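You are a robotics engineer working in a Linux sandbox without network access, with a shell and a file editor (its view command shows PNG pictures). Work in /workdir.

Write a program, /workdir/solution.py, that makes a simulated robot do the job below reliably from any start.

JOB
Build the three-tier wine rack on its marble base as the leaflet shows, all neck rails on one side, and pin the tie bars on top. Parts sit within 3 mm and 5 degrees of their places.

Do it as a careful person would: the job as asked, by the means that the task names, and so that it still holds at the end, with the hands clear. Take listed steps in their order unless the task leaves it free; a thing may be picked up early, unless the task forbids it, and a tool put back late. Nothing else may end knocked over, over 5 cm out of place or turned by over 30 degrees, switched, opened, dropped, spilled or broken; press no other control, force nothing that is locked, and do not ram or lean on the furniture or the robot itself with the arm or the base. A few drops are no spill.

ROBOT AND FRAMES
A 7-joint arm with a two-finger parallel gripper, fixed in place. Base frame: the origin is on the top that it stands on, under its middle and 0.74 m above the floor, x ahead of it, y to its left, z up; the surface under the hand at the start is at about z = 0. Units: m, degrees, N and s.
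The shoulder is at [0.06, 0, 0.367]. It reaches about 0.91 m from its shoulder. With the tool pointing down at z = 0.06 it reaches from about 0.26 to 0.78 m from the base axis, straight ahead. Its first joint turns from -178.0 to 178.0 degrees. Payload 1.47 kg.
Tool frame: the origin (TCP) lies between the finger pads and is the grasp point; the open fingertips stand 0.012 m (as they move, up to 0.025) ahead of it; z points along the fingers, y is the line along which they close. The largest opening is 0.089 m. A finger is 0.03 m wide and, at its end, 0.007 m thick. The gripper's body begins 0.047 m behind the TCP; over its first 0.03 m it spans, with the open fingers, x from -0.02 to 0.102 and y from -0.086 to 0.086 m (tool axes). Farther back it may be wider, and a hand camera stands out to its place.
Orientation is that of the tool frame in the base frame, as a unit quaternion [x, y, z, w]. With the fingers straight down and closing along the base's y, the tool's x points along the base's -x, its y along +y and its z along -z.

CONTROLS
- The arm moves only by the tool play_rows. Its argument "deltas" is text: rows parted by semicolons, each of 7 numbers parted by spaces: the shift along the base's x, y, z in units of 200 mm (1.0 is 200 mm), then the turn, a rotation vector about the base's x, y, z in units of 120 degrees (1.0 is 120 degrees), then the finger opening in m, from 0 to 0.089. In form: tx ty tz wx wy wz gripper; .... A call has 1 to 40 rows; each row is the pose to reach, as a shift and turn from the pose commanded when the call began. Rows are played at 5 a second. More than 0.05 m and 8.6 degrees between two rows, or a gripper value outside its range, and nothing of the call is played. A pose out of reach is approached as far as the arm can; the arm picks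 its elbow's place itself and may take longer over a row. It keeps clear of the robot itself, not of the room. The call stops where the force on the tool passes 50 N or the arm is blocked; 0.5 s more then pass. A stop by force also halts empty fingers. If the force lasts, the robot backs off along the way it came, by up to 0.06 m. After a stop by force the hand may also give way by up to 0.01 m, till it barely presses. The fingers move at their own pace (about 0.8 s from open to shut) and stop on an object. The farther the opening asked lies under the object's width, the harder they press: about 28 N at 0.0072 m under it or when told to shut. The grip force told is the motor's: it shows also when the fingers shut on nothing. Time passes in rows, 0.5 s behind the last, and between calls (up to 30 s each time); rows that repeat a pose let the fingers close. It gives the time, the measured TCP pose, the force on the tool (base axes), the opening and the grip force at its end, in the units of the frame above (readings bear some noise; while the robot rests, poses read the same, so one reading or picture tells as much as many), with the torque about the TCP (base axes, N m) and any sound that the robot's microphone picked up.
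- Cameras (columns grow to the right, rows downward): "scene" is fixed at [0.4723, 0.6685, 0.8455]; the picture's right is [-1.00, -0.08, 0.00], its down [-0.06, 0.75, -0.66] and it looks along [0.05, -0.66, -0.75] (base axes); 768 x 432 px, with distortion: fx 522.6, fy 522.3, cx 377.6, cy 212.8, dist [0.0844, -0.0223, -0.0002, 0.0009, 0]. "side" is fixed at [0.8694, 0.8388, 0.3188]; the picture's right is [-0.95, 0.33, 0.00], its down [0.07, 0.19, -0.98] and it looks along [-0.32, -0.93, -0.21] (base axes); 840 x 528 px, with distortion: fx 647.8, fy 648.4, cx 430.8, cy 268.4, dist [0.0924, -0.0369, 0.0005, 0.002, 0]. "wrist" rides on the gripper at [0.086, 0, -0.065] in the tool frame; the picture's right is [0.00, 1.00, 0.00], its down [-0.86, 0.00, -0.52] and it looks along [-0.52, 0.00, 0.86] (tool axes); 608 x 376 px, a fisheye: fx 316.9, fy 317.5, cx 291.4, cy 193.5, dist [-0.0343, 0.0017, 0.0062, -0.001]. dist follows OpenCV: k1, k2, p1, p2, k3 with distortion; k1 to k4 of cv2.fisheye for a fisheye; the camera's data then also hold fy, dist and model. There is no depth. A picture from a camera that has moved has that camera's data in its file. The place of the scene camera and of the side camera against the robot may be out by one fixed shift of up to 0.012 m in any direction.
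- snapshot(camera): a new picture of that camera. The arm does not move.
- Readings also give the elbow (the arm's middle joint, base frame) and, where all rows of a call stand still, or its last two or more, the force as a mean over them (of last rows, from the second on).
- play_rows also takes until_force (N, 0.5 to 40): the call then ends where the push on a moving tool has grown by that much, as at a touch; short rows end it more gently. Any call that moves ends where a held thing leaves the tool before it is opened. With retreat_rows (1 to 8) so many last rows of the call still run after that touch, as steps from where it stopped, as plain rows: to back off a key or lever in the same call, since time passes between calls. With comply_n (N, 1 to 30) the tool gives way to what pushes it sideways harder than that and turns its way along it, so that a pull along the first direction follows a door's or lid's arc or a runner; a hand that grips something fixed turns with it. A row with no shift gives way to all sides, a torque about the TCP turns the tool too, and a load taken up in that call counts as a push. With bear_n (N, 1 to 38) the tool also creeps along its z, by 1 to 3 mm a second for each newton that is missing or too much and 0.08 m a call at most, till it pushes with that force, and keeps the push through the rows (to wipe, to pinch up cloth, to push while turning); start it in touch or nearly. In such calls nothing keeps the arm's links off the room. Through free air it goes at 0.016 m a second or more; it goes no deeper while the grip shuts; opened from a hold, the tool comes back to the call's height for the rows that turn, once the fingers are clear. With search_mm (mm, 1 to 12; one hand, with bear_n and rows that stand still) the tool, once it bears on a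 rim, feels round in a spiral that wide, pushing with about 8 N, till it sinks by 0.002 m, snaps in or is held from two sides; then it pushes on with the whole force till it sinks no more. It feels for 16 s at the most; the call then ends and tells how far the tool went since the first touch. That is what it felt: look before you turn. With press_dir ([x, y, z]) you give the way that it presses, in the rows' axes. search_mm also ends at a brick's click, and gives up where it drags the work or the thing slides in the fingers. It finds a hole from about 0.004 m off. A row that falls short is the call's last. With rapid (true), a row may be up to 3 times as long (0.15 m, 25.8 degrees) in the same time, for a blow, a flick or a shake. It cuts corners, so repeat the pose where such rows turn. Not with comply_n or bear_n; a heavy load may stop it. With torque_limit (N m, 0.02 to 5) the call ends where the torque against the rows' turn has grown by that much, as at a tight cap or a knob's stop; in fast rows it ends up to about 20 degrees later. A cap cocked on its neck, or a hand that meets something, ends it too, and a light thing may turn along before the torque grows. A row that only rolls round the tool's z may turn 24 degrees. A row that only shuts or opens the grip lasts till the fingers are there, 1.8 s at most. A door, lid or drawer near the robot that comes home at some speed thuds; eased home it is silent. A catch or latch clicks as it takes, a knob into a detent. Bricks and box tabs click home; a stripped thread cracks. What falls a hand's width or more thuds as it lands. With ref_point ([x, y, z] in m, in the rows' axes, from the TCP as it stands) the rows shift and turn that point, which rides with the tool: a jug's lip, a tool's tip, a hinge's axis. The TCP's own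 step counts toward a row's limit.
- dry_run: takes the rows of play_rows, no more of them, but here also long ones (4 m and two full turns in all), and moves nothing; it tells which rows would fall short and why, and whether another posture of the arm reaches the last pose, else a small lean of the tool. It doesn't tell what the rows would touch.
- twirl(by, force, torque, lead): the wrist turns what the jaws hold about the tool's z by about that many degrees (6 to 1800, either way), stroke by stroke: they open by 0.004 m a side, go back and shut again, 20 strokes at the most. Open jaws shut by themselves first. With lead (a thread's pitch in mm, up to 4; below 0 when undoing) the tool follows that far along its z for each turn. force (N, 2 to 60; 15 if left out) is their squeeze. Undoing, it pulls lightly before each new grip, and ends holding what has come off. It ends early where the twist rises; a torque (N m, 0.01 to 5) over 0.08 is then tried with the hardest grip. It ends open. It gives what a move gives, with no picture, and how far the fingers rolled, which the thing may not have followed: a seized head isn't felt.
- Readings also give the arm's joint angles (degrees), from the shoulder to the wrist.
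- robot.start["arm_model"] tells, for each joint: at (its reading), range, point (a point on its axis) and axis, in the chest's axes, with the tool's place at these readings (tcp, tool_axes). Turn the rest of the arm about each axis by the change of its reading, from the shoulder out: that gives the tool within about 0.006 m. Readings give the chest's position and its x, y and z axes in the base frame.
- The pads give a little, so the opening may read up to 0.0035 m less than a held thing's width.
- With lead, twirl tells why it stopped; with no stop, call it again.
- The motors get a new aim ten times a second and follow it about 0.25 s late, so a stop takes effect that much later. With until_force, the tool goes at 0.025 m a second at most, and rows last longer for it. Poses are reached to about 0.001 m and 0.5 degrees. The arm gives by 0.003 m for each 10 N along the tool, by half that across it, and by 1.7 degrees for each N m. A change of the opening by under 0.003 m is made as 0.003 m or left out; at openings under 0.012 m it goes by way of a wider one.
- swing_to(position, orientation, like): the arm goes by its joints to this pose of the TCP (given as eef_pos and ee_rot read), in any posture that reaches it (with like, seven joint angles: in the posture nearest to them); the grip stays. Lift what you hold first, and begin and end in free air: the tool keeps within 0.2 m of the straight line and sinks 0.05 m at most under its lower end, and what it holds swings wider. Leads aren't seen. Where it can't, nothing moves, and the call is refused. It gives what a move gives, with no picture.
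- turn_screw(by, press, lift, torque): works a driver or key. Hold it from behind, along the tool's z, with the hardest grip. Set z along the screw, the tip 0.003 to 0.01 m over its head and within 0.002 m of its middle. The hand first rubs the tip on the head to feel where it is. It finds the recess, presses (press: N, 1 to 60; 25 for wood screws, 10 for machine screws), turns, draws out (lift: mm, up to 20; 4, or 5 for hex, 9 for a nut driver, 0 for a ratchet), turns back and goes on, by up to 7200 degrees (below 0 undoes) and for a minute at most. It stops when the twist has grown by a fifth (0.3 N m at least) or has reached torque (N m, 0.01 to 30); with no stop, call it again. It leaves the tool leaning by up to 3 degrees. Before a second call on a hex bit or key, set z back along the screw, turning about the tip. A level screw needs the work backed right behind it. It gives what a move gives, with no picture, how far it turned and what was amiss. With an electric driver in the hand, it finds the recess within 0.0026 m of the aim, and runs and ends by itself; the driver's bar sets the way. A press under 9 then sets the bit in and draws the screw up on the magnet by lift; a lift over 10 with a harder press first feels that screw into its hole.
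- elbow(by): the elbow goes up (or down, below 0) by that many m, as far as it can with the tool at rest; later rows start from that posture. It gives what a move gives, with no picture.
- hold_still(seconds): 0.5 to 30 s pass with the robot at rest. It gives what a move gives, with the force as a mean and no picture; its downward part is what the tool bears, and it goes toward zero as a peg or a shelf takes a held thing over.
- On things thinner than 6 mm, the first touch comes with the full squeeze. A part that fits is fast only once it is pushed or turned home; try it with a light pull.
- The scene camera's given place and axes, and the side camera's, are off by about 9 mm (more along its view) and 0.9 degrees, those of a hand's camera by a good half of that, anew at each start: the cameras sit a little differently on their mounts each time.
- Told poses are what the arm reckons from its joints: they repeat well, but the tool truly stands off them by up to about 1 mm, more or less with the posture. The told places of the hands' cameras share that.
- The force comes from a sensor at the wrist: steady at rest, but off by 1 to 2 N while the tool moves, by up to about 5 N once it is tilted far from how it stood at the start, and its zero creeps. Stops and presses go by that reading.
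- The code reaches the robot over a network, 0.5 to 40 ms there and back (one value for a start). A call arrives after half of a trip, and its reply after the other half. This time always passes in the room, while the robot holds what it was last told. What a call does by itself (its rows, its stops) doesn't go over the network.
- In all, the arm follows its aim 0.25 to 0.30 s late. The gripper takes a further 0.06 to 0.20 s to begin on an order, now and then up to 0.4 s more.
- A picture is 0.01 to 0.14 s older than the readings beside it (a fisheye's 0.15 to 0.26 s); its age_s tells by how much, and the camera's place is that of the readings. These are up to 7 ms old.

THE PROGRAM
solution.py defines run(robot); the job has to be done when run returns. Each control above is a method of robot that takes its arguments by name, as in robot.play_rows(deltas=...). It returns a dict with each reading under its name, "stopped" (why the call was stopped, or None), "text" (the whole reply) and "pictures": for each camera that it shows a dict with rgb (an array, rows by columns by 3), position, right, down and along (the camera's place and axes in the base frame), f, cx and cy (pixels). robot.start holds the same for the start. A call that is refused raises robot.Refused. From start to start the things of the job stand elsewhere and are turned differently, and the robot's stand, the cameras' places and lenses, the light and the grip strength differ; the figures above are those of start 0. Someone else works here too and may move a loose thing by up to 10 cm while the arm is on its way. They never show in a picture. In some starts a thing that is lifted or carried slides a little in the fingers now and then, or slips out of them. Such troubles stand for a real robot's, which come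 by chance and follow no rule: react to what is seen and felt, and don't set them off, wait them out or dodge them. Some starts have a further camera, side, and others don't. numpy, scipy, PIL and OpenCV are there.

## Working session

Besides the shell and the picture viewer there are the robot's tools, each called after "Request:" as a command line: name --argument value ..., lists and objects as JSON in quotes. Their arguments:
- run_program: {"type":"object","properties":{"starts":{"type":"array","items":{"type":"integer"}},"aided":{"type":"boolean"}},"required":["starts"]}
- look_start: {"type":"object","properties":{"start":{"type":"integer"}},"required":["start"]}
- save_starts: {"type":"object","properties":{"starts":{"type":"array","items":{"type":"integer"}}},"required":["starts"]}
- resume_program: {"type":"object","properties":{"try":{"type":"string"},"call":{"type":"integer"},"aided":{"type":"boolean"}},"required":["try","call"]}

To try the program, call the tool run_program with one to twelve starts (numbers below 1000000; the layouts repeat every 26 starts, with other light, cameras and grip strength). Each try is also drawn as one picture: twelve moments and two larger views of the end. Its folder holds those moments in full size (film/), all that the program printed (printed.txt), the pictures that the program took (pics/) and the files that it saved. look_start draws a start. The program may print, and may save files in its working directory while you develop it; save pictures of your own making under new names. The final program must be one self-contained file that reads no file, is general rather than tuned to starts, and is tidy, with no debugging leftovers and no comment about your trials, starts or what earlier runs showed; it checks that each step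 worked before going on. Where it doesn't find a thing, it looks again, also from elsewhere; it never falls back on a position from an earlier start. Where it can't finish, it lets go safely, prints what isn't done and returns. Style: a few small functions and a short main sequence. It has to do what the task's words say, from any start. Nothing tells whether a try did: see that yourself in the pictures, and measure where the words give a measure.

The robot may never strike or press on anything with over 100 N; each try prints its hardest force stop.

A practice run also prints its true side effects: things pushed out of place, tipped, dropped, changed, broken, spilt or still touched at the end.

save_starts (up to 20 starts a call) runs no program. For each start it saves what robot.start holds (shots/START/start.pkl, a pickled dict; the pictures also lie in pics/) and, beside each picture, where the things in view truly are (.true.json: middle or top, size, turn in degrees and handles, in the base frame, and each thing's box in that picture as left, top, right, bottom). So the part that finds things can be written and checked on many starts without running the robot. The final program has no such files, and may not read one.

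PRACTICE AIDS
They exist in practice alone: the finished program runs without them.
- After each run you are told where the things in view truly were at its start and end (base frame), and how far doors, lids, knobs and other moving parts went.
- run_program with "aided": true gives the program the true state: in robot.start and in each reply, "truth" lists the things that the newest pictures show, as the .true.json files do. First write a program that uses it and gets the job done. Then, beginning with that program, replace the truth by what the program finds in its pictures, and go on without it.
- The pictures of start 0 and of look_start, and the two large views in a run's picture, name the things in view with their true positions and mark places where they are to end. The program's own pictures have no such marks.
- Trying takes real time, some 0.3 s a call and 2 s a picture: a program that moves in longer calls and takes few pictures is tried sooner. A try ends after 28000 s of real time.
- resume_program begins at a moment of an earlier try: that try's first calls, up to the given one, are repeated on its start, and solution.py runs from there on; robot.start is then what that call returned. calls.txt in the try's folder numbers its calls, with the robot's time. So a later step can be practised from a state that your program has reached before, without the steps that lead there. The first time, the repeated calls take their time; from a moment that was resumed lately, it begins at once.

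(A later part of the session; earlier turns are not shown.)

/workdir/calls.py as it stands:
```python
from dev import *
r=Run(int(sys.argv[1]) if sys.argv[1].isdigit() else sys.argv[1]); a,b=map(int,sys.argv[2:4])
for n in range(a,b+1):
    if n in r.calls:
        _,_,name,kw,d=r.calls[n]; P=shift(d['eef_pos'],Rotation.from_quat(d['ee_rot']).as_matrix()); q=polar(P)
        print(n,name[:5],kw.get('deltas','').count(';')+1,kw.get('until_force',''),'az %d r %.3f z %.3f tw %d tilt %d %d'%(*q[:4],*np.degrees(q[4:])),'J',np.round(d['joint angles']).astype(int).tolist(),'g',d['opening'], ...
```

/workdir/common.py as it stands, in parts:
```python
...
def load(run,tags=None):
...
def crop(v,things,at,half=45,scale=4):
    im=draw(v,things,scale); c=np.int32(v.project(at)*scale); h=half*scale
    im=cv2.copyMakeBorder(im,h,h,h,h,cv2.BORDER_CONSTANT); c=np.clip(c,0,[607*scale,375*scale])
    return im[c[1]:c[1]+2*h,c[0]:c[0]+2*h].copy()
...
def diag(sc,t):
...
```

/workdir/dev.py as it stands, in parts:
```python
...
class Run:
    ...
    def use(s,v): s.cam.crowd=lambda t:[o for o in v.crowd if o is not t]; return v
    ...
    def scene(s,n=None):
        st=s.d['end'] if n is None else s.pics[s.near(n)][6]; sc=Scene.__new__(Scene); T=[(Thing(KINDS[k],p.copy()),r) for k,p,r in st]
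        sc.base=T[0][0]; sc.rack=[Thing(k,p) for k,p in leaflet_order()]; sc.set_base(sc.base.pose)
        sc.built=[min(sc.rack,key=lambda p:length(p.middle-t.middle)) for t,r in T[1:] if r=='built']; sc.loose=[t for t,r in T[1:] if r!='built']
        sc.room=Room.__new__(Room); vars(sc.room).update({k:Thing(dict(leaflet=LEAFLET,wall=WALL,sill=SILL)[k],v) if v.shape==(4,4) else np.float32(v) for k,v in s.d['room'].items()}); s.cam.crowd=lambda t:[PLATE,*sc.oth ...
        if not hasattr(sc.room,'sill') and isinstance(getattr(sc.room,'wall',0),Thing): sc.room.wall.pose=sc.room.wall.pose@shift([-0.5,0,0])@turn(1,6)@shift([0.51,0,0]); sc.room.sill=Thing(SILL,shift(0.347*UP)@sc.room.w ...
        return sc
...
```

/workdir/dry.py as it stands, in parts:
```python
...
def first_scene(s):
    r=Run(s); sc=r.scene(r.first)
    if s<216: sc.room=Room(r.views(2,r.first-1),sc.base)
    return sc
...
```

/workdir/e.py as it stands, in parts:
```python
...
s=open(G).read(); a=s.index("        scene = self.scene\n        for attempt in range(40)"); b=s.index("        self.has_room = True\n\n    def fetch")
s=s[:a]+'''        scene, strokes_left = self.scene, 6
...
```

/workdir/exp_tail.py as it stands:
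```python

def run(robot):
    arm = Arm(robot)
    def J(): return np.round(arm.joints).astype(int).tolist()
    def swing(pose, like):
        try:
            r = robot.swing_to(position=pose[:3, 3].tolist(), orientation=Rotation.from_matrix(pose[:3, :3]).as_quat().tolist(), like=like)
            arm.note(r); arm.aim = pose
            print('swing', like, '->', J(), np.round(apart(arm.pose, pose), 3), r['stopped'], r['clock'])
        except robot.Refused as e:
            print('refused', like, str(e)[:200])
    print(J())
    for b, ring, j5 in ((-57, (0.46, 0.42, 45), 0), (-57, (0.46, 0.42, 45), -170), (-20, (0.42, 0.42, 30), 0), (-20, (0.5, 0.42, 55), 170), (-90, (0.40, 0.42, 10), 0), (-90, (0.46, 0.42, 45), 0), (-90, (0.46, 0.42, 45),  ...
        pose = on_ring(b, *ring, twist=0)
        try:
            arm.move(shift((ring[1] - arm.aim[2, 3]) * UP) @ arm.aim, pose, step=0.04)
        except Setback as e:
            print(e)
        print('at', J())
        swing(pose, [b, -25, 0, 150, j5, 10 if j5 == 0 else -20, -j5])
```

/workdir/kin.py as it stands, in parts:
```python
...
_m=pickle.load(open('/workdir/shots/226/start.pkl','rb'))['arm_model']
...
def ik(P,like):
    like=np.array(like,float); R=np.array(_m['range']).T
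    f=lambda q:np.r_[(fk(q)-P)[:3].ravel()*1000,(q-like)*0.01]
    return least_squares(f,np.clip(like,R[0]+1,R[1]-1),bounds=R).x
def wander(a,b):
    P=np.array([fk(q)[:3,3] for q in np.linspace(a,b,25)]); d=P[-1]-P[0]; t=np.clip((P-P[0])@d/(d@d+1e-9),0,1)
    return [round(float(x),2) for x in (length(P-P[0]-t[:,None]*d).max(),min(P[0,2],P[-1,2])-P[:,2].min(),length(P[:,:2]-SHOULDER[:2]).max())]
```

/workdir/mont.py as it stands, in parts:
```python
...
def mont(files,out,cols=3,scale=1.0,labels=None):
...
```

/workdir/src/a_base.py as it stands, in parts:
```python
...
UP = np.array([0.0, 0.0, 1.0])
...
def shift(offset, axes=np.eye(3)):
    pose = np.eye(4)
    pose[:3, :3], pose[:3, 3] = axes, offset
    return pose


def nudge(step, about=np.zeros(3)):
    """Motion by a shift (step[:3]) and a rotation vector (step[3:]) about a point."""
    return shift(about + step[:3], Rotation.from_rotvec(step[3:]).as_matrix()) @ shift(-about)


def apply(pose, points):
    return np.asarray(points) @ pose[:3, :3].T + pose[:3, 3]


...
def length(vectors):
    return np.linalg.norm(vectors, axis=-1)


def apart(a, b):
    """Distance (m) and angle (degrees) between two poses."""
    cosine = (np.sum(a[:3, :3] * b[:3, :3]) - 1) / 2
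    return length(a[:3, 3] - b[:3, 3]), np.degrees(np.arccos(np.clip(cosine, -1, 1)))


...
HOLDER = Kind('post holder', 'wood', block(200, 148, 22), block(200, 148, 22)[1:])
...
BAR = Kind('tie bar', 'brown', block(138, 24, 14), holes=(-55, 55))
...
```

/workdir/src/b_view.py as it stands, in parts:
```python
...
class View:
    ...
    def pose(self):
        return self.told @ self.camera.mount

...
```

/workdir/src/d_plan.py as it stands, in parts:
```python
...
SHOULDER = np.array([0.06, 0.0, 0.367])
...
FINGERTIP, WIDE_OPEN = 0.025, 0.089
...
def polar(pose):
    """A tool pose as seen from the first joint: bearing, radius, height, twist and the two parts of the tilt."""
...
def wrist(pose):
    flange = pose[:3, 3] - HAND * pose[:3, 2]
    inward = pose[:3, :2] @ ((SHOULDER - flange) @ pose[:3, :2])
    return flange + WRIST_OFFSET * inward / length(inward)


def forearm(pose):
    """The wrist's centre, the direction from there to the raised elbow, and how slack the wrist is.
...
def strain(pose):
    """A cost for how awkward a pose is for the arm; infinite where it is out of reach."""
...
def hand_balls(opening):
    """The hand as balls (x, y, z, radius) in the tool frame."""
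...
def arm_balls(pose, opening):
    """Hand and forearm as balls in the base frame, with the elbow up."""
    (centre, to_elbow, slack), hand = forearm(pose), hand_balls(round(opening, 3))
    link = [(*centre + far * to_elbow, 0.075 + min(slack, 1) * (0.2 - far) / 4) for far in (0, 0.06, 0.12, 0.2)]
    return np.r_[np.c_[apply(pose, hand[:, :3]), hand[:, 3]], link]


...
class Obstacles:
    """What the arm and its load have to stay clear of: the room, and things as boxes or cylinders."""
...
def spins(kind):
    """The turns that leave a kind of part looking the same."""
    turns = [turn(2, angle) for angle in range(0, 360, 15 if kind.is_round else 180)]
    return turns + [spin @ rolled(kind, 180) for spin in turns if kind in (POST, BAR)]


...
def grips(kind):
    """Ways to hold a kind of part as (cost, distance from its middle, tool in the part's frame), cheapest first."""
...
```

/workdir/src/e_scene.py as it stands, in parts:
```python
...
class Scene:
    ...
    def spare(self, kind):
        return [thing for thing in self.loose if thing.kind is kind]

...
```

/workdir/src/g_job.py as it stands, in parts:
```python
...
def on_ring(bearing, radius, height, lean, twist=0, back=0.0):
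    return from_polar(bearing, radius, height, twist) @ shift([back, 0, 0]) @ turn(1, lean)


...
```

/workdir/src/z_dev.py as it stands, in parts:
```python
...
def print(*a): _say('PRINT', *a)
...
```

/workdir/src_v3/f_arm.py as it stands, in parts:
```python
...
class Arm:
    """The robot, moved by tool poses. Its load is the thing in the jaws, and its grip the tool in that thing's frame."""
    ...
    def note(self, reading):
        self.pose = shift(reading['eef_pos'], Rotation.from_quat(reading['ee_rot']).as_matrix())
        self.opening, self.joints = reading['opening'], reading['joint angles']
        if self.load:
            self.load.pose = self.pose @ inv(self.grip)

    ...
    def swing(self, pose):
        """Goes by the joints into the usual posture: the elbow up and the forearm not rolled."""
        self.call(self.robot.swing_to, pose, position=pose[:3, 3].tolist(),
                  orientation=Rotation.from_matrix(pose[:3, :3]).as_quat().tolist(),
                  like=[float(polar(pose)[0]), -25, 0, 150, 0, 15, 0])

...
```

```bash
cd /workdir && cat > t21.py <<'E'
from dry import *
sc=first_scene(240)
t=min(sc.spare(BAR),key=lambda t:length(t.middle))
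others=sc.others(t); around,ev=Obstacles(sc.room,others),Obstacles(sc.room,others+[t])
for c,d,g in grips(BAR):
  for like in (s@g for s in spins(BAR)):
    tip=apply(like,UP*FINGERTIP)
    if abs(tip[0]+0.0505)<0.001 and abs(tip[2]-0.0084)<0.001:
        P=t.pose@like; print(round(c,2),np.round(polar(P),2),strain(P),forearm(P)[2],length(wrist(P)-SHOULDER),why(sc,P,0.039))
for t in sc.loose: print(t.kind.name,np.round(t.middle,3)) if t.kind in (BAR,HOLDER) else 0
E
python3 t21.py; sed -n '/def wrist/,/def at_ease/p' src_v3/d_plan.py | diff - <(sed -n '/def wrist/,/def at_ease/p' src/d_plan.py); cat o1.txt o2.txt | grep -v "^2[0-2][0-9]  "| tail -3
```

```text
1.25 [-5.485e+01  1.700e-01 -2.000e-02 -2.657e+01  0.000e+00 -0.000e+00] inf 10.699462017383661 0.6376544715204807 [(-0.387, 'table', 187), (-0.0112, 'pedestal', 190)]
1.25 [-5.4850e+01  1.7000e-01 -2.0000e-02  1.5343e+02 -0.0000e+00  0.0000e+00] inf 10.699462017383661 0.6376544715204807 [(-0.387, 'table', 187), (-0.0112, 'pedestal', 190)]
1.4 [-5.5540e+01  1.8000e-01 -2.0000e-02  1.4804e+02  1.5700e+00  2.5200e+00] inf 10.473115071216528 0.6518865899946406 [(-0.3916, 'table', 187), (-0.0021, 'pedestal', 190)]
1.4 [-5.4120e+01  1.7000e-01 -2.0000e-02  1.4663e+02 -1.6300e+00 -2.4800e+00] inf 10.91264292668357 0.6179018610948298 [(-0.3709, 'table', 187), (-0.0252, 'tie bar', 190)]
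1.4 [-5.412e+01  1.700e-01 -2.000e-02 -3.337e+01 -1.630e+00 -2.480e+00] inf 10.912642926683572 0.6179018610948298 [(-0.3709, 'table', 187), (-0.0252, 'tie bar', 190)]
1.4 [-5.554e+01  1.800e-01 -2.000e-02 -3.196e+01  1.570e+00  2.520e+00] inf 10.473115071216528 0.6518865899946407 [(-0.3916, 'table', 187), (-0.0021, 'pedestal', 190)]
1.55 [-5.340e+01  1.700e-01 -1.000e-02  1.459e+02 -1.570e+00 -2.310e+00] inf 11.597456984981312 0.5933515832586325 [(-0.3463, 'table', 187), (-0.0206, 'pedestal', 190)]
1.55 [-5.34e+01  1.70e-01 -1.00e-02 -3.41e+01 -1.57e+00 -2.31e+00] inf 11.597456984981312 0.5933515832586325 [(-0.3463, 'table', 187), (-0.0206, 'pedestal', 190)]
1.7 [-5.2690e+01  1.6000e-01 -1.0000e-02  1.4519e+02 -1.4900e+00 -2.1500e+00] inf 12.475621412265252 0.5644187480336957 [(-0.3145, 'table', 187), (-0.0092, 'pedestal', 190)]
1.7 [-5.269e+01  1.600e-01 -1.000e-02 -3.481e+01 -1.490e+00 -2.150e+00] inf 12.475621412265252 0.5644187480336957 [(-0.3145, 'table', 187), (-0.0092, 'pedestal', 190)]
1.93 [-5.1720e+01  1.6000e-01 -1.0000e-02  1.4423e+02 -1.3800e+00 -1.9100e+00] inf 13.58794454555752 0.5135702237680351 [(-0.2559, 'table', 187), (-0.0392, 'mounting plate', 190)]
1.93 [-5.172e+01  1.600e-01 -1.000e-02 -3.577e+01 -1.380e+00 -1.910e+00] inf 13.58794454555752 0.5135702237680351 [(-0.2559, 'table', 187), (-0.0392, 'mounting plate', 190)]
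1.95 [-5.485e+01  1.700e-01  3.000e-02 -3.265e+01 -0.000e+00  0.000e+00] inf 2.009806545608124 0.1310933829377505 [(-0.0165, 'mounting plate', 182), (0.0023, 'post', 176)]
1.95 [-5.4850e+01  1.7000e-01  3.0000e-02  1.4735e+02  0.0000e+00 -0.0000e+00] inf 2.009806545608125 0.1310933829377505 [(-0.019, 'mounting plate', 160), (0.0075, 'tie bar', 3)]
2.1 [-5.564e+01  1.800e-01  3.000e-02 -3.185e+01  9.000e-02  1.500e-01] 0.5818815394972411 1.0467824737673275 0.1614414595189949 [(-0.0107, 'post', 175), (-0.0097, 'post', 177)]
2.1 [-5.401e+01  1.700e-01  3.000e-02 -3.349e+01 -1.000e-01 -1.500e-01] inf 3.1595604209600134 0.11726061355031996 [(-0.0208, 'mounting plate', 182), (0.0075, 'tie bar', 1)]
2.1 [-5.4010e+01  1.7000e-01  3.0000e-02  1.4651e+02 -1.0000e-01 -1.5000e-01] inf 3.159560420960015 0.11726061355031997 [(-0.0208, 'mounting plate', 178), (0.0075, 'tie bar', 84)]
2.1 [-5.5640e+01  1.8000e-01  3.0000e-02  1.4815e+02  9.0000e-02  1.5000e-01] inf 1.046782473767329 0.16144145951899488 [(-0.019, 'mounting plate', 160), (0.0075, 'tie bar', 2)]
2.25 [-5.638e+01  1.800e-01  3.000e-02 -3.111e+01  1.800e-01  3.000e-01] 0.13996889949263452 0.25635296195078117 0.20216795163692403 [(-0.019, 'post', 174), (-0.016, 'post', 176)]
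2.25 [-5.6380e+01  1.8000e-01  3.0000e-02  1.4889e+02  1.8000e-01  3.0000e-01] inf 0.2563529619507804 0.202167951636924 [(-0.0154, 'mounting plate', 160), (0.0052, 'table', 80)]
2.4 [-5.705e+01  1.900e-01  3.000e-02 -3.045e+01  2.700e-01  4.500e-01] 0.022888732749878554 0 0.24785625809971507 [(-0.019, 'post', 169), (-0.0166, 'post', 171)]
2.4 [-5.7050e+01  1.9000e-01  3.0000e-02  1.4955e+02  2.7000e-01  4.5000e-01] inf 0 0.24785625809971507 [(-0.0034, 'mounting plate', 166), (0.0027, 'table', 80)]
2.62 [-5.789e+01  1.900e-01  3.000e-02 -2.961e+01  3.900e-01  6.800e-01] 0.021648632831900164 0 0.31919216924554106 [(-0.0268, 'post', 181), (-0.0202, 'post', 183)]
2.62 [-5.7890e+01  1.9000e-01  3.0000e-02  1.5039e+02  3.9000e-01  6.8000e-01] inf 0 0.31919216924554106 [(-0.0268, 'post', 181), (-0.0202, 'post', 179)]
post holder [ 0.148 -0.264  0.011]
tie bar [ 0.257 -0.077  0.007]
tie bar [ 0.158 -0.093  0.007]
26c26
<     if not (0.148 < span < 0.641 and abs(twist) < 140 and -150 < bearing < 125):
---
>     if not (0.148 < span < 0.641 and slack < 2.1 and abs(twist) < 140 and -150 < bearing < 125):
224 16 ne1.5 P(be@2) be1.7 P(be@2) 95s
225 17 be1.9 P(be@2) P(ti@2) 68s
226 18 be1.9 gap3 ti2.0 79s
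```

```bash
cd /workdir && cat > t21.py <<'E'
from dry import *
np.set_printoptions(suppress=True)
r=Run(266); sc=r.scene()
for n in (264,283,336):
    e=r.calls[n][4]; P=shift(e['eef_pos'],Rotation.from_quat(e['ee_rot']).as_matrix()); w=why(sc,P,0); print(w, arm_balls(P,0)[w[0][2]].round(3), len(hand_balls(0)),hand_balls(0)[min(w[0][2],len(hand_balls(0))-1)])
E
python3 t21.py; sed -n '/^ 136/,/^ 146/p' runs/019_start267/trace.txt | cut -c1-200 | tail -12; python3 calls.py 267 140 146 | cut -c1-200; echo; grep -v "   fit" runs/019_start269/trace.txt | sed -n '/^ 169/,/^ 275/p' | cut -c1-220
```

```text
[(0.0043, 'mounting plate', 145), (0.0043, 'tie bar', 5)] [ 0.143 -0.092  0.088  0.001] 187 [-0.015      -0.035      -0.03274136  0.00147845]
[(0.0038, 'mounting plate', 145), (0.0076, 'tie bar', 5)] [ 0.142 -0.091  0.092  0.001] 187 [-0.015      -0.035      -0.03274136  0.00147845]
[(0.0032, 'tie bar', 5), (0.004, 'mounting plate', 145)] [ 0.153 -0.091  0.017  0.   ] 187 [-0.015       0.007       0.02425864  0.        ]
 246  570.6    fit post  (-0.2 0.1 -0.2) [-0. -0.  0.] m 0.54>0.57
 246  570.6    fit post  (1.7 0.2 1.7) [-0. -0.  0.] m 0.23>0.29
 246  570.6    fit post  (0.3 0.2 0.3) [-0. -0.  0.] m 0.25>0.25
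 246  570.6    fit post  (0.3 -0.2 0.3) [ 0.  0. -0.] m 0.00>0.10
 246  570.6    fit post  (0.1 0.9 0.1) [-0. -0.  0.] m 0.12>0.09
 246  570.6    fit post  (0.0 0.0 0.0) [0. 0. 0.] m 0.00>0.00
 246  570.6    fit post  (0.3 0.4 0.3) [-0. -0.  0.] m 0.11>0.07
 246  570.6    fit post  (0.0 0.0 0.0) [0. 0. 0.] m 0.00>0.00
 246  570.6    fit post  (0.1 1.1 0.1) [-0. -0.  0.] m 0.00>0.11
 248  577.8    play_rows 6 stopped in row 7: the force on   (222.9 -195.1 37.0) F [0.0, -0.4, 1.2] T [0.02, 0.04, 0.0] g 0.0284 
 250  581.9 PRINT Setback: the post could not be gripped.
 250  581.9 PRINT Not done, because the post could not be gripped. Still to be fitted: post, post, post, post, neck rail, belly rail, post, post, post, post, neck rail, belly rail, tie bar, tie bar, p
140 play_ 3  az -48 r 0.296 z 0.132 tw -57 tilt -37 -24 J [-62, -1, 38, 164, -81, 44, 156] g 0.0275  
142 play_ 22 6 az -49 r 0.260 z 0.056 tw -56 tilt -37 -24 J [-85, 35, 56, 163, -105, 74, 175] g 0.0275  
143 play_ 8 6 az -49 r 0.255 z 0.037 tw -56 tilt -37 -24 J [-90, 49, 57, 162, -112, 86, 175] g 0.0275 stopped in row 7: the force on the tool  
144 play_ 3  az -49 r 0.255 z 0.037 tw -56 tilt -37 -24 J [-90, 49, 57, 162, -112, 86, 175] g 0.0275  
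145 play_ 12  az -48 r 0.294 z 0.132 tw -57 tilt -37 -24 J [-118, 34, 91, 164, -94, 77, 157] g 0.0275  
146 play_ 20  az -65 r 0.319 z 0.240 tw -99 tilt -9 1 J [-165, 55, 114, 147, -57, 81, 150] g 0.0275  

 169  373.4  PARK neck rail (453.9 354.6 11.0)
 169  373.4  pick neck rail (453.9 354.6 11.0) up 0.00 cost 6.24 pitch 90 tip (36.1 1.1 20.0) open 0.055 aside [] az 46 r 0.49 z 0.03 tw -49
 180  408.9  place
 187  424.2    play_rows 15    (428.8 -381.1 172.5) F [-0.8, 1.2, 4.6] T [-0.06, 0.05, 0.04] g 0.0396 
 187  424.2    let go; on base (30.3 487.3 118.9) gave (-1.7 0.6 -2.2)
 190  428.4  PARK neck rail (414.6 -393.9 118.0)
 190  428.4  pick neck rail (414.6 -393.9 118.0) up 0.00 cost 4.42 pitch 45 tip (-116.6 0.0 28.6) open 0.037 aside [] az -48 r 0.50 z 0.25 tw 0
 200  454.2    play_rows   ['out of reach, approached as far as the arm can']  (392.8 -375.3 303.5) F [0.1, 0.7, -1.5] T [-0.06, 0.02, -0.07] g 0.022 [-40.2, 0.3, -10.4, 124.0, -170.9, -11.0, 169.4]
 201  456.0 PRINT Setback: out of reach, approached as far as the arm can.
 201  456.0  LIMBER [-76.6, -3.2, 26.6, 119.3, -173.4, -18.5, 173.5]
 246  540.7 PRINT Setback: the arm cannot be unwound.
 246  540.7  LIMBER [21.1, -17.6, 36.0, 115.4, -148.5, -37.1, 150.2]
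 275  581.5 PRINT Setback: the arm cannot be unwound.
```

```bash
cd /workdir && python3 calls.py 269 191 222 | cut -c1-150; echo; python3 calls.py 269 448 456 | cut -c1-150;  python3 calls.py 269 516 524 | cut -c1-150
```

```text
191 play_ 22  az -47 r 0.508 z 0.341 tw 17 tilt -8 -35 J [-7, -14, -40, 139, -48, 22, 22] g 0.052  
192 play_ 8  az -47 r 0.504 z 0.353 tw 0 tilt 0 -44 J [-14, -16, -40, 145, -51, 4, 40] g 0.052  
193 elbow 1  az -47 r 0.504 z 0.353 tw 0 tilt 0 -44 J [-14, -16, -40, 145, -51, 4, 40] g 0.052  ['row 1']
194 play_ 2  az -47 r 0.504 z 0.353 tw 0 tilt 0 -44 J [-14, -16, -40, 145, -51, 4, 40] g 0.052  
195 play_ 3  az -47 r 0.504 z 0.353 tw 0 tilt 0 -44 J [-14, -16, -40, 145, -51, 4, 40] g 0.0372  
197 play_ 22 6 az -48 r 0.502 z 0.252 tw 0 tilt 0 -44 J [-43, 5, -6, 128, -176, -2, 176] g 0.0372  
198 play_ 1 6 az -48 r 0.502 z 0.252 tw 0 tilt 0 -44 J [-43, 5, -6, 128, -176, -2, 176] g 0.0372  
199 play_ 3  az -48 r 0.502 z 0.252 tw 0 tilt 0 -44 J [-43, 5, -6, 128, -176, -2, 176] g 0.022  
200 play_ 9  az -48 r 0.502 z 0.303 tw 0 tilt 0 -44 J [-40, 0, -10, 124, -171, -11, 169] g 0.022  ['row 4 (row 4: joint 5, 7 at its end (1 is at the s
201 play_ 6  az -48 r 0.501 z 0.352 tw 0 tilt 0 -45 J [-77, -3, 27, 119, -173, -18, 174] g 0.022  
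202 play_ 10  az -68 r 0.459 z 0.450 tw 0 tilt 0 -45 J [-123, -19, 39, 116, -145, -38, 147] g 0.022  
203 elbow 1  az -68 r 0.460 z 0.450 tw 0 tilt 0 -45 J [-101, -14, 24, 114, -161, -35, 162] g 0.022  ['row 1']
204 play_ 2  az -68 r 0.460 z 0.450 tw 0 tilt 0 -45 J [-101, -14, 24, 114, -161, -35, 162] g 0.022  
206 play_ 10  az -88 r 0.460 z 0.450 tw 0 tilt 0 -45 J [-140, -18, 37, 116, -147, -38, 149] g 0.022  
207 elbow 1  az -88 r 0.460 z 0.450 tw 0 tilt 0 -45 J [-110, -14, 16, 114, -168, -34, 169] g 0.022  ['row 1']
208 play_ 2  az -88 r 0.460 z 0.450 tw 0 tilt 0 -45 J [-110, -14, 16, 114, -168, -34, 169] g 0.022  
210 play_ 22  az -8 r 0.460 z 0.450 tw 0 tilt 0 -45 J [-84, -28, 49, 119, -126, -46, 131] g 0.022  
211 elbow 1  az -8 r 0.461 z 0.450 tw 0 tilt 0 -45 J [-60, -18, 37, 115, -147, -38, 149] g 0.022  ['row 1']
212 play_ 2  az -8 r 0.460 z 0.450 tw 0 tilt 0 -45 J [-60, -18, 37, 116, -147, -38, 149] g 0.022  
214 play_ 22  az -108 r 0.478 z 0.449 tw 0 tilt 0 -45 J [-159, -13, 39, 111, -155, -36, 156] g 0.022  
215 play_ 4  az -108 r 0.459 z 0.449 tw 0 tilt 0 -45 J [-156, -17, 34, 115, -151, -37, 152] g 0.022  
216 elbow 1  az -108 r 0.459 z 0.449 tw 0 tilt 0 -45 J [-156, -17, 34, 115, -151, -37, 152] g 0.022  ['row 1']
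217 play_ 2  az -108 r 0.459 z 0.449 tw 0 tilt 0 -45 J [-156, -17, 34, 115, -151, -37, 152] g 0.022  
219 play_ 22  az -11 r 0.479 z 0.450 tw 0 tilt 0 -45 J [-93, -26, 56, 115, -126, -45, 132] g 0.022  
220 play_ 9  az 11 r 0.461 z 0.450 tw 0 tilt 0 -45 J [-71, -33, 52, 120, -118, -50, 125] g 0.022  
221 elbow 1  az 11 r 0.460 z 0.449 tw 0 tilt 0 -45 J [-42, -19, 38, 116, -145, -38, 147] g 0.022  ['row 1']
222 play_ 2  az 11 r 0.460 z 0.449 tw 0 tilt 0 -45 J [-42, -19, 38, 116, -145, -38, 147] g 0.022  

448 elbow 1  az 111 r 0.461 z 0.449 tw 0 tilt 0 -45 J [58, -18, 38, 116, -146, -38, 148] g 0.022  ['row 1']
449 play_ 2  az 111 r 0.460 z 0.449 tw 0 tilt 0 -45 J [58, -18, 38, 116, -146, -38, 148] g 0.022  
451 play_ 22  az 99 r 0.472 z 0.375 tw 25 tilt -7 -41 J [39, -13, 59, 118, -173, -28, 151] g 0.022  ["row 7 (row 7: the arm would meet the robot's bod
452 play_ 10  az 99 r 0.460 z 0.450 tw 0 tilt 0 -45 J [38, -21, 43, 116, -140, -40, 143] g 0.022  
453 elbow 1  az 99 r 0.461 z 0.450 tw 0 tilt 0 -45 J [53, -16, 34, 114, -152, -37, 154] g 0.022  ['row 1']
454 play_ 2  az 99 r 0.461 z 0.450 tw 0 tilt 0 -45 J [53, -16, 34, 114, -152, -37, 154] g 0.022  
456 play_ 10  az 79 r 0.460 z 0.450 tw 0 tilt 0 -44 J [20, -20, 42, 116, -142, -40, 145] g 0.022  
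516 play_ 10  az 52 r 0.460 z 0.450 tw 0 tilt 0 -44 J [157, 27, -130, 118, -128, -45, 132] g 0.022  
517 elbow 1  az 52 r 0.460 z 0.450 tw 0 tilt 0 -44 J [162, 24, -133, 117, -133, -43, 137] g 0.022  ['row 1']
518 play_ 2  az 52 r 0.460 z 0.450 tw 0 tilt 0 -44 J [162, 24, -133, 117, -133, -43, 137] g 0.022  
520 play_ 22 4 az 52 r 0.460 z 0.339 tw 0 tilt 0 -44 J [154, 26, -125, 140, -100, -33, 100] g 0.022  
521 play_ 22 4 az 52 r 0.460 z 0.253 tw 0 tilt 0 -45 J [136, 24, -100, 155, -56, -35, 57] g 0.022 stopped in row 19: the force on the tool 
522 play_ 2  az 52 r 0.460 z 0.253 tw 0 tilt 0 -44 J [136, 24, -100, 155, -56, -35, 57] g 0.022  
523 play_ 3  az 52 r 0.460 z 0.253 tw 0 tilt 0 -44 J [136, 24, -100, 155, -56, -35, 57] g 0.0335  
524 play_ 4  az 52 r 0.460 z 0.275 tw 0 tilt 0 -45 J [146, 22, -111, 153, -66, -31, 65] g 0.0335  
```

```bash
cd /workdir && grep -n swing runs/019_start269/calls.txt | head -5 | cut -c1-600; echo; for f in runs/01[5-9]_*/trace.txt; do grep -A1 -H LIMBER $f | grep -v "^--" | cut -c6-18,29-120 | paste - - | grep -v 019_start269 | cut -c1-200; done | head -40
```

```text
3:3 6.1 s swing_to

015_start230/ 328  684.6  LIMBER [68.3, 58.5, -84.3, 72.0, -121.7, -94.4, 175.4]	015_start230/ 332  690.8 PRINT Setback: a move was refused: it found no way there; nothing moved.
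015_start230/ 333  696.4  LIMBER [-15.0, 65.6, -50.2, 26.9, -135.3, -95.9, 123.4]	015_start230/ 337  702.6  place
015_start230/ 339  708.5  LIMBER [-15.7, 83.7, -42.1, 27.9, -136.3, -74.5, 81.4]	015_start230/ 344  716.9  place
015_start230/ 345  720.4  LIMBER [22.4, 76.6, -96.7, 99.5, -88.1, -82.6, 175.1]	015_start230/ 353  744.7    play_rows 4 stopped in row 11: the force o   (479.8 -188.2 77.1) F [-0.6, -1.
015_start230/ 360  760.4  LIMBER [45.9, 24.8, -32.7, 84.5, -157.8, -79.7, 57.6]	015_start230/ 363  771.7    now [28.4, -32.2, 0.7, 146.7, -0.1, 20.7, 0.5]
015_start234/ 316  610.2  LIMBER [-14.3, 38.6, 41.3, 69.1, 155.3, -80.7, -107.1]	015_start234/ 320  617.1 PRINT Setback: a move was refused: it found no way there; nothing moved.
015_start234/ 321  620.9  LIMBER [-68.0, 78.3, 108.7, 105.7, 90.8, -94.6, -175.5]	015_start234/ 325  627.8  place
015_start234/ 326  631.2  LIMBER [-103.3, 73.0, 93.8, 106.0, 92.0, -79.2, -175.4]	015_start234/ 330  637.5  place
015_start234/ 333  643.4  LIMBER [-99.5, 78.4, 72.8, 92.8, 101.2, -72.4, -175.0]	015_start234/ 341  667.6    play_rows 4 stopped in row 13: the force o   (290.9 -398.3 70.4) F [-2.4, 0.0
015_start234/ 348  681.0  LIMBER [-40.5, 20.8, 52.3, 95.6, 154.4, -78.2, -52.2]	015_start234/ 351  692.3    now [-7.5, -32.4, 0.2, 146.9, -0.4, 20.4, 0.3]
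016_start261/ 358  801.8  LIMBER [-174.8, -32.7, 89.9, 108.4, -11.4, 71.9, 79.2]	016_start261/ 363  812.2    now [-47.5, -16.6, -0.4, 130.2, -0.6, 36.5, 0.7]
016_start265/ 463 1114.5  LIMBER [-2.2, 20.4, -9.7, 164.3, 176.0, 52.5, -175.6]	016_start265/ 463 1114.5 PRINT Setback: there is no clear way.
019_start266/ 264  616.8  LIMBER [49.2, 52.7, -65.3, 161.1, 70.2, 64.8, -146.2]	019_start266/ 268  627.2    now [-37.9, -16.7, -0.7, 130.4, -0.5, 36.4, 0.3]
019_start266/ 283  662.0  LIMBER [-70.3, 13.8, 24.1, 167.6, -12.5, 30.1, -88.7]	019_start266/ 287  671.1    now [-38.6, -16.7, -0.1, 130.5, -0.2, 36.2, 0.2]
019_start266/ 301  710.3  LIMBER [-17.6, 13.2, -18.7, 167.2, 15.1, 31.0, -107.5]	019_start266/ 303  717.6    now [-37.9, -16.6, -0.9, 130.3, -0.6, 36.4, 0.5]
019_start266/ 317  756.8  LIMBER [-16.9, 13.3, -19.1, 167.4, 16.1, 30.9, -108.2]	019_start266/ 319  764.2    now [-37.3, -16.7, -1.2, 130.5, -0.5, 36.3, 0.3]
019_start266/ 336  809.1  LIMBER [64.5, 90.4, -69.3, 159.5, 86.3, 101.9, -152.5]	019_start266/ 340  819.8    now [-38.0, -16.8, -0.6, 130.6, -0.5, 36.1, 0.4]
```

```bash
cd /workdir && sed -n 200,208p runs/019_start269/calls.txt; cat kin.py; grep -l "swing" *.py
```

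```text
200 454.2 s play_rows
201 456.0 s play_rows
202 458.6 s play_rows
203 459.8 s elbow
204 460.7 s play_rows
205 463.3 s play_rows
206 464.6 s elbow
207 465.5 s play_rows
208 470.6 s play_rows
from dev import *
from scipy.optimize import least_squares
_m=pickle.load(open('/workdir/shots/226/start.pkl','rb'))['arm_model']
def fk(q):
    P=shift(_m['tcp'],np.array(_m['tool_axes']).T)
    for k in range(6,-1,-1): P=nudge(np.r_[0,0,0,np.radians(q[k]-_m['at'][k])*np.array(_m['axis'][k])],np.array(_m['point'][k]))@P
    return shift([0,0,0.367])@P
def ik(P,like):
    like=np.array(like,float); R=np.array(_m['range']).T
    f=lambda q:np.r_[(fk(q)-P)[:3].ravel()*1000,(q-like)*0.01]
    return least_squares(f,np.clip(like,R[0]+1,R[1]-1),bounds=R).x
def wander(a,b):
    P=np.array([fk(q)[:3,3] for q in np.linspace(a,b,25)]); d=P[-1]-P[0]; t=np.clip((P-P[0])@d/(d@d+1e-9),0,1)
    return [round(float(x),2) for x in (length(P-P[0]-t[:,None]*d).max(),min(P[0,2],P[-1,2])-P[:,2].min(),length(P[:,:2]-SHOULDER[:2]).max())]
exp_tail.py
explib.py
solution.py
```

```bash
cd /workdir && cat > t23.py <<'E'
from kin import *
print(_m['range'])
a=np.array([-101, -14, 24, 114, -161, -35, 162.])
P=on_ring(-68,0.5,0.42,30); b=ik(P,[-68,-25,0,150,0,15,0]); print(b.round(), wander(a,b))
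for r,z,l in [(0.46,0.45,45),(0.5,0.42,45),(0.6,0.42,45),(0.55,0.35,45),(0.5,0.42,15)]:
    P=on_ring(-68,r,z,l); b=ik(P,[-68,-25,0,150,0,15,0]); print(r,z,l,b.round(), wander(a,b))
E
python3 t23.py
cat src/a_base.py src/b_view.py src/c_fit.py src/d_plan.py src/e_scene.py src/f_arm.py src/g_job.py > solution.py
cat >> solution.py <<'E'

def run(robot):
    arm = Arm(robot); arm.jaws = 0
    print(arm.joints, arm.opening)
    for r,z,l in [(0.5,0.42,30),(0.46,0.45,45),(0.5,0.42,45),(0.6,0.42,45),(0.55,0.35,45),(0.5,0.42,15)]:
        try:
            arm.swing(on_ring(-68,r,z,l)); print('ok',r,z,l,arm.joints, arm.opening); break
        except Setback as e: print(r,z,l,e)
E
```

```text
Traceback (most recent call last):
  File "/workdir/t23.py", line 2, in <module>
    print(_m['range'])
          ^^
NameError: name '_m' is not defined
```

Request:
resume_program --try "019_start269" --call 204

```text
start 269: the program ran to its end; ended at 461 s after 7 calls; force stops 0; side effects: wr neck2 is still touched; picture: runs/020_start269/film.png
truly, at the start (base frame, m): marble base middle [0.549, 0.076, 0.018], turned -12.0 degrees; neck rail middle [0.342, 0.329, 0.02], turned 22.0 degrees; belly rail middle [0.721, 0.28, 0.02], turned -131.0 degrees; rack post middle [0.419, -0.095, 0.053], turned -128.0 degrees; rack post middle [0.387, -0.136, 0.053], turned -128.0 degrees; rack post middle [0.355, -0.177, 0.053], turned -128.0 degrees; rack post middle [0.323, -0.218, 0.053], turned -128.0 degrees; neck rail middle [0.609, 0.388, 0.02], turned -106.0 degrees; belly rail middle [0.818, 0.299, 0.02], turned 53.0 degrees; rack post middle [0.46, -0.128, 0.053], turned -128.0 degrees; rack post middle [0.428, -0.168, 0.053], turned -128.0 degrees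; rack post middle [0.396, -0.209, 0.053], turned -128.0 degrees; rack post middle [0.364, -0.25, 0.053], turned -128.0 degrees; neck rail middle [0.699, 0.342, 0.02], turned -135.0 degrees; belly rail middle [0.827, 0.217, 0.02], turned -122.0 degrees; tie bar middle [0.201, 0.032, 0.007], turned 132.0 degrees
truly, at the end (base frame, m): marble base middle [0.549, 0.076, 0.018], turned -12.0 degrees; neck rail middle [0.537, 0.022, 0.04], turned -12.0 degrees; belly rail middle [0.562, 0.129, 0.04], turned 168.0 degrees; rack post middle [0.419, -0.095, 0.053], turned -128.0 degrees; rack post middle [0.387, -0.136, 0.053], turned -128.0 degrees; rack post middle [0.355, -0.177, 0.053], turned -128.0 degrees; rack post middle [0.323, -0.218, 0.053], turned -128.0 degrees; neck rail middle [0.241, -0.452, 0.316], turned 119.0 degrees; belly rail middle [0.528, 0.422, 0.02], turned -3.0 degrees; rack post middle [0.46, -0.128, 0.053], turned -128.0 degrees; rack post middle [0.428, -0.168, 0.053], turned -128.0 degrees; rack post middle [0.396, -0.209, 0.053], turned -128.0 degrees; rack post middle [0.364, -0.25, 0.053], turned -128.0 degrees; neck rail middle [0.699, 0.342, 0.02], turned -135.0 degrees; belly rail middle [0.377, 0.288, 0.02], turned -3.0 degrees; tie bar middle [0.201, 0.032, 0.007], turned 132.0 degrees
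[-101.0, -14.5, 24.2, 114.0, -161.4, -35.3, 162.4] 0.022
0.5 0.42 30 a move was refused: it found no way there; nothing moved
0.46 0.45 45 a move was refused: it found no way there; nothing moved
0.5 0.42 45 a move was refused: it found no way there; nothing moved
0.6 0.42 45 a move was refused: it found no way there; nothing moved
0.55 0.35 45 a move was refused: it found no way there; nothing moved
0.5 0.42 15 a move was refused: it found no way there; nothing moved
```

```bash
cd /workdir && sed -i 's/^print(_m.*/import kin; print(kin._m["range"])/' t23.py && python3 t23.py; grep -n -B3 -A25 swing exp_tail.py | head -70
```

```text
[[-175.0, 175.0], [-116.0, 118.0], [-175.0, 175.0], [-3.0, 181.0], [-175.0, 175.0], [-95.0, 178.0], [-175.0, 175.0]]
[-68. -17.  -0. 130.  -0.  36.  -0.] [0.17, 0.0, 0.57]
0.46 0.45 45 [-68. -32.  -0. 147.  -0.  20.  -0.] [0.15, 0.0, 0.53]
0.5 0.42 45 [-68. -22.  -0. 144.   0.  13.  -0.] [0.14, 0.0, 0.55]
0.6 0.42 45 [-68.  -2.  -0. 125.   0.  12.  -0.] [0.14, 0.0, 0.62]
0.55 0.35 45 [-68.  -5.  -0. 141.   0.  -1.  -0.] [0.14, 0.0, 0.58]
0.5 0.42 15 [-68.  -8.  -0. 115.  -0.  58.  -0.] [0.21, 0.0, 0.6]
2-def run(robot):
3-    arm = Arm(robot)
4-    def J(): return np.round(arm.joints).astype(int).tolist()
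5:    def swing(pose, like):
6-        try:
7:            r = robot.swing_to(position=pose[:3, 3].tolist(), orientation=Rotation.from_matrix(pose[:3, :3]).as_quat().tolist(), like=like)
8-            arm.note(r); arm.aim = pose
9:            print('swing', like, '->', J(), np.round(apart(arm.pose, pose), 3), r['stopped'], r['clock'])
10-        except robot.Refused as e:
11-            print('refused', like, str(e)[:200])
12-    print(J())
13-    for b, ring, j5 in ((-57, (0.46, 0.42, 45), 0), (-57, (0.46, 0.42, 45), -170), (-20, (0.42, 0.42, 30), 0), (-20, (0.5, 0.42, 55), 170), (-90, (0.40, 0.42, 10), 0), (-90, (0.46, 0.42, 45), 0), (-90, (0.46, 0.42, 45), 170), (10, (0.46, 0.45, 45), 0)):
14-        pose = on_ring(b, *ring, twist=0)
15-        try:
16-            arm.move(shift((ring[1] - arm.aim[2, 3]) * UP) @ arm.aim, pose, step=0.04)
17-        except Setback as e:
18-            print(e)
19-        print('at', J())
20:        swing(pose, [b, -25, 0, 150, j5, 10 if j5 == 0 else -20, -j5])
```

```bash
cd /workdir && cat src/a_base.py src/b_view.py src/c_fit.py src/d_plan.py src/e_scene.py src/f_arm.py src/g_job.py > solution.py
python3 - <<'E' >> solution.py
import pickle
m=pickle.load(open('/workdir/shots/226/start.pkl','rb'))['arm_model']
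print('M=',m)
E
cat >> solution.py <<'E'
def fk(q):
    P=shift(M['tcp'],np.array(M['tool_axes']).T)
    for k in range(6,-1,-1): P=nudge(np.r_[0,0,0,np.radians(q[k]-M['at'][k])*np.array(M['axis'][k])],np.array(M['point'][k]))@P
    return shift([0,0,0.367])@P
def run(robot):
    arm = Arm(robot); arm.jaws = 0
    print(arm.joints, arm.opening, 'arm_model' in robot.start)
    a=np.array(arm.joints); b=np.array([-68,-17,0,130,0,36,0.])
    def swing(q):
        pose=fk(q)
        try:
            r = robot.swing_to(position=pose[:3, 3].tolist(), orientation=Rotation.from_matrix(pose[:3, :3]).as_quat().tolist(), like=q.tolist())
            arm.note(r); arm.aim = pose
            print('swing', q.round(), '->', arm.joints, np.round(apart(arm.pose, pose), 3), r['stopped'], r['clock'], np.round(polar(pose),2)); return True
        except robot.Refused as e:
            print('refused', q.round(), str(e)[:200], np.round(polar(pose),2))
    for n in (2,3,5,8,16):
        a=np.array(arm.joints)
        if all(swing(q) for q in np.linspace(a,b,n+1)[1:]): break
E
```

```text
(no output)
```

Request:
resume_program --try "019_start269" --call 204

```text
start 269: the program ran to its end; ended at 469 s after 8 calls; force stops 0; side effects: wr neck2 is still touched; picture: runs/021_start269/film.png
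truly, at the start (base frame, m): marble base middle [0.549, 0.076, 0.018], turned -12.0 degrees; neck rail middle [0.342, 0.329, 0.02], turned 22.0 degrees; belly rail middle [0.721, 0.28, 0.02], turned -131.0 degrees; rack post middle [0.419, -0.095, 0.053], turned -128.0 degrees; rack post middle [0.387, -0.136, 0.053], turned -128.0 degrees; rack post middle [0.355, -0.177, 0.053], turned -128.0 degrees; rack post middle [0.323, -0.218, 0.053], turned -128.0 degrees; neck rail middle [0.609, 0.388, 0.02], turned -106.0 degrees; belly rail middle [0.818, 0.299, 0.02], turned 53.0 degrees; rack post middle [0.46, -0.128, 0.053], turned -128.0 degrees; rack post middle [0.428, -0.168, 0.053], turned -128.0 degrees; rack post middle [0.396, -0.209, 0.053], turned -128.0 degrees; rack post middle [0.364, -0.25, 0.053], turned -128.0 degrees; neck rail middle [0.699, 0.342, 0.02], turned -135.0 degrees; belly rail middle [0.827, 0.217, 0.02], turned -122.0 degrees; tie bar middle [0.201, 0.032, 0.007], turned 132.0 degrees
truly, at the end (base frame, m): marble base middle [0.549, 0.076, 0.018], turned -12.0 degrees; neck rail middle [0.537, 0.022, 0.04], turned -12.0 degrees; belly rail middle [0.562, 0.129, 0.04], turned 168.0 degrees; rack post middle [0.419, -0.095, 0.053], turned -128.0 degrees; rack post middle [0.387, -0.136, 0.053], turned -128.0 degrees; rack post middle [0.355, -0.177, 0.053], turned -128.0 degrees; rack post middle [0.323, -0.218, 0.053], turned -128.0 degrees; neck rail middle [0.246, -0.46, 0.291], turned -68.0 degrees; belly rail middle [0.528, 0.422, 0.02], turned -3.0 degrees; rack post middle [0.46, -0.128, 0.053], turned -128.0 degrees; rack post middle [0.428, -0.168, 0.053], turned -128.0 degrees; rack post middle [0.396, -0.209,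 0.053], turned -128.0 degrees; rack post middle [0.364, -0.25, 0.053], turned -128.0 degrees; neck rail middle [0.699, 0.342, 0.02], turned -135.0 degrees; belly rail middle [0.377, 0.288, 0.02], turned -3.0 degrees; tie bar middle [0.201, 0.032, 0.007], turned 132.0 degrees
[-101.0, -14.5, 24.2, 114.0, -161.4, -35.3, 162.4] 0.022 True
refused [-84. -16.  12. 122. -81.   0.  81.] it found no way there; nothing moved [-64.2    0.57   0.58  -6.95  -0.22  -1.26]
refused [ -90.  -15.   16.  119. -108.  -12.  108.] it found no way there; nothing moved [-60.62   0.55   0.55  -3.13  -0.08  -1.24]
swing [ -94.  -15.   19.  117. -129.  -21.  130.] -> [-96.3, -15.3, 20.5, 117.8, -126.3, -21.5, 127.1] [0.001 0.084] None 462.2 [-6.056e+01  5.200e-01  5.100e-01 -9.800e-01  1.000e-02 -1.100e+00]
swing [-88. -16.  15. 120. -97.  -7.  97.] -> [-83.0, -15.1, 10.4, 120.3, -97.9, -5.7, 97.9] [0.    0.208] None 464.4 [-61.73   0.56   0.57  -4.67  -0.14  -1.28]
swing [-81. -16.  10. 124. -65.   7.  65.] -> [-80.3, -15.9, 8.8, 123.6, -64.1, 7.4, 64.4] [0.001 0.332] None 465.8 [-67.01   0.57   0.57  -8.28  -0.27  -1.18]
swing [-75. -16.   5. 127. -32.  22.  32.] -> [-73.4, -16.6, 3.8, 126.8, -33.6, 21.9, 33.7] [0.001 0.405] None 467.1 [-70.75   0.55   0.51  -6.09  -0.23  -0.88]
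swing [-68. -17.   0. 130.   0.  36.   0.] -> [-65.8, -17.2, -2.0, 130.2, -1.1, 35.8, 0.7] [0.    0.306] None 469.3 [-6.799e+01  5.000e-01  4.300e-01 -1.000e-02 -0.000e+00 -5.400e-01]
```

```bash
cd /workdir && cat > t21.py <<'E'
from dry import *
np.set_printoptions(suppress=True)
r=Run(267); sc=r.scene(141); t=[t for t in sc.loose if not t.upright][0]; print(t.pose.round(3)); h=sc.spare(HOLDER)[0]; print(apply(inv(h.pose),t.middle), (inv(h.pose)@t.pose)[:3,2])
ns=[n for n in r.pics if 128<n<=141]
mont([crop(r.use(v),v.crowd+[t]*(v.n<137),t.middle,60,3) for v in map(r.view,ns)],'v/a.png',4,labels=ns)
e=r.calls[143][4]; P=shift(e['eef_pos'],Rotation.from_quat(e['ee_rot']).as_matrix()); print(why(sc,P,0.0275),e['contact_force'])
diag(sc,t)
E
python3 t21.py; grep " pick post" runs/019_start267/trace.txt | cut -c1-200
```

```text
[[ 0.    -0.961  0.277  0.203]
 [ 0.     0.277  0.961 -0.268]
 [-1.     0.     0.     0.011]
 [ 0.     0.     0.     1.   ]]
[0.11986223 0.01792766 0.011     ] [0.30170049 0.95340275 0.        ]
[(0.0029, 'post', 0), (0.0037, 'post holder', 8)] [0.1, 0.0, 0.9]
post [ 0.216 -0.224  0.011] {'strain': 17847, 'clear table': 474, 'clear post': 650, 'clear neck rail': 117, 'clear pin': 175, 'clear marble base': 35, 'clear belly rail': 248, 'clear post holder': 38} (np.float64(0.0018), [-49.96, 0.26, 0.03, 123.89, -0.07, -0.05])
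 115  238.9  pick post (176.0 -295.2 53.0) up 1.00 cost 0.31 pitch 10 tip (-2.1 2.1 40.3) open 0.037 aside [] az -68 r 0.32 z 0.07 tw 25
 136  286.4  pick post (216.0 -224.3 11.0) up 0.00 cost 3.61 pitch 45 tip (-3.5 0.0 58.2) open 0.028 aside ['(30.6 -25.7 35.0)'] az -49 r 0.26 z 0.03 tw -56
 158  336.9  pick post (215.7 -224.1 11.0) up 0.00 cost 4.60 pitch 45 tip (-3.5 0.0 58.2) open 0.028 aside ['(30.6 -25.7 35.0)'] az -50 r 0.26 z 0.03 tw -56
 177  387.7  pick post (216.2 -223.9 11.0) up 0.00 cost 5.56 pitch 45 tip (-3.5 0.0 58.2) open 0.028 aside ['(30.6 -25.7 35.0)'] az -49 r 0.26 z 0.03 tw -56
 198  441.8  pick post (215.8 -224.0 11.0) up 0.00 cost 6.60 pitch 45 tip (-3.5 0.0 58.2) open 0.028 aside ['(30.6 -25.7 35.0)'] az -49 r 0.26 z 0.03 tw -56
 217  492.7  pick post (216.1 -224.2 11.0) up 0.00 cost 7.57 pitch 45 tip (-3.5 0.0 58.2) open 0.028 aside ['(30.6 -25.7 35.0)'] az -49 r 0.26 z 0.03 tw -56
 240  547.9  pick post (215.8 -224.0 11.0) up 0.00 cost 8.59 pitch 45 tip (-3.5 0.0 58.2) open 0.028 aside ['(30.6 -25.7 35.0)'] az -49 r 0.25 z 0.03 tw -56
```

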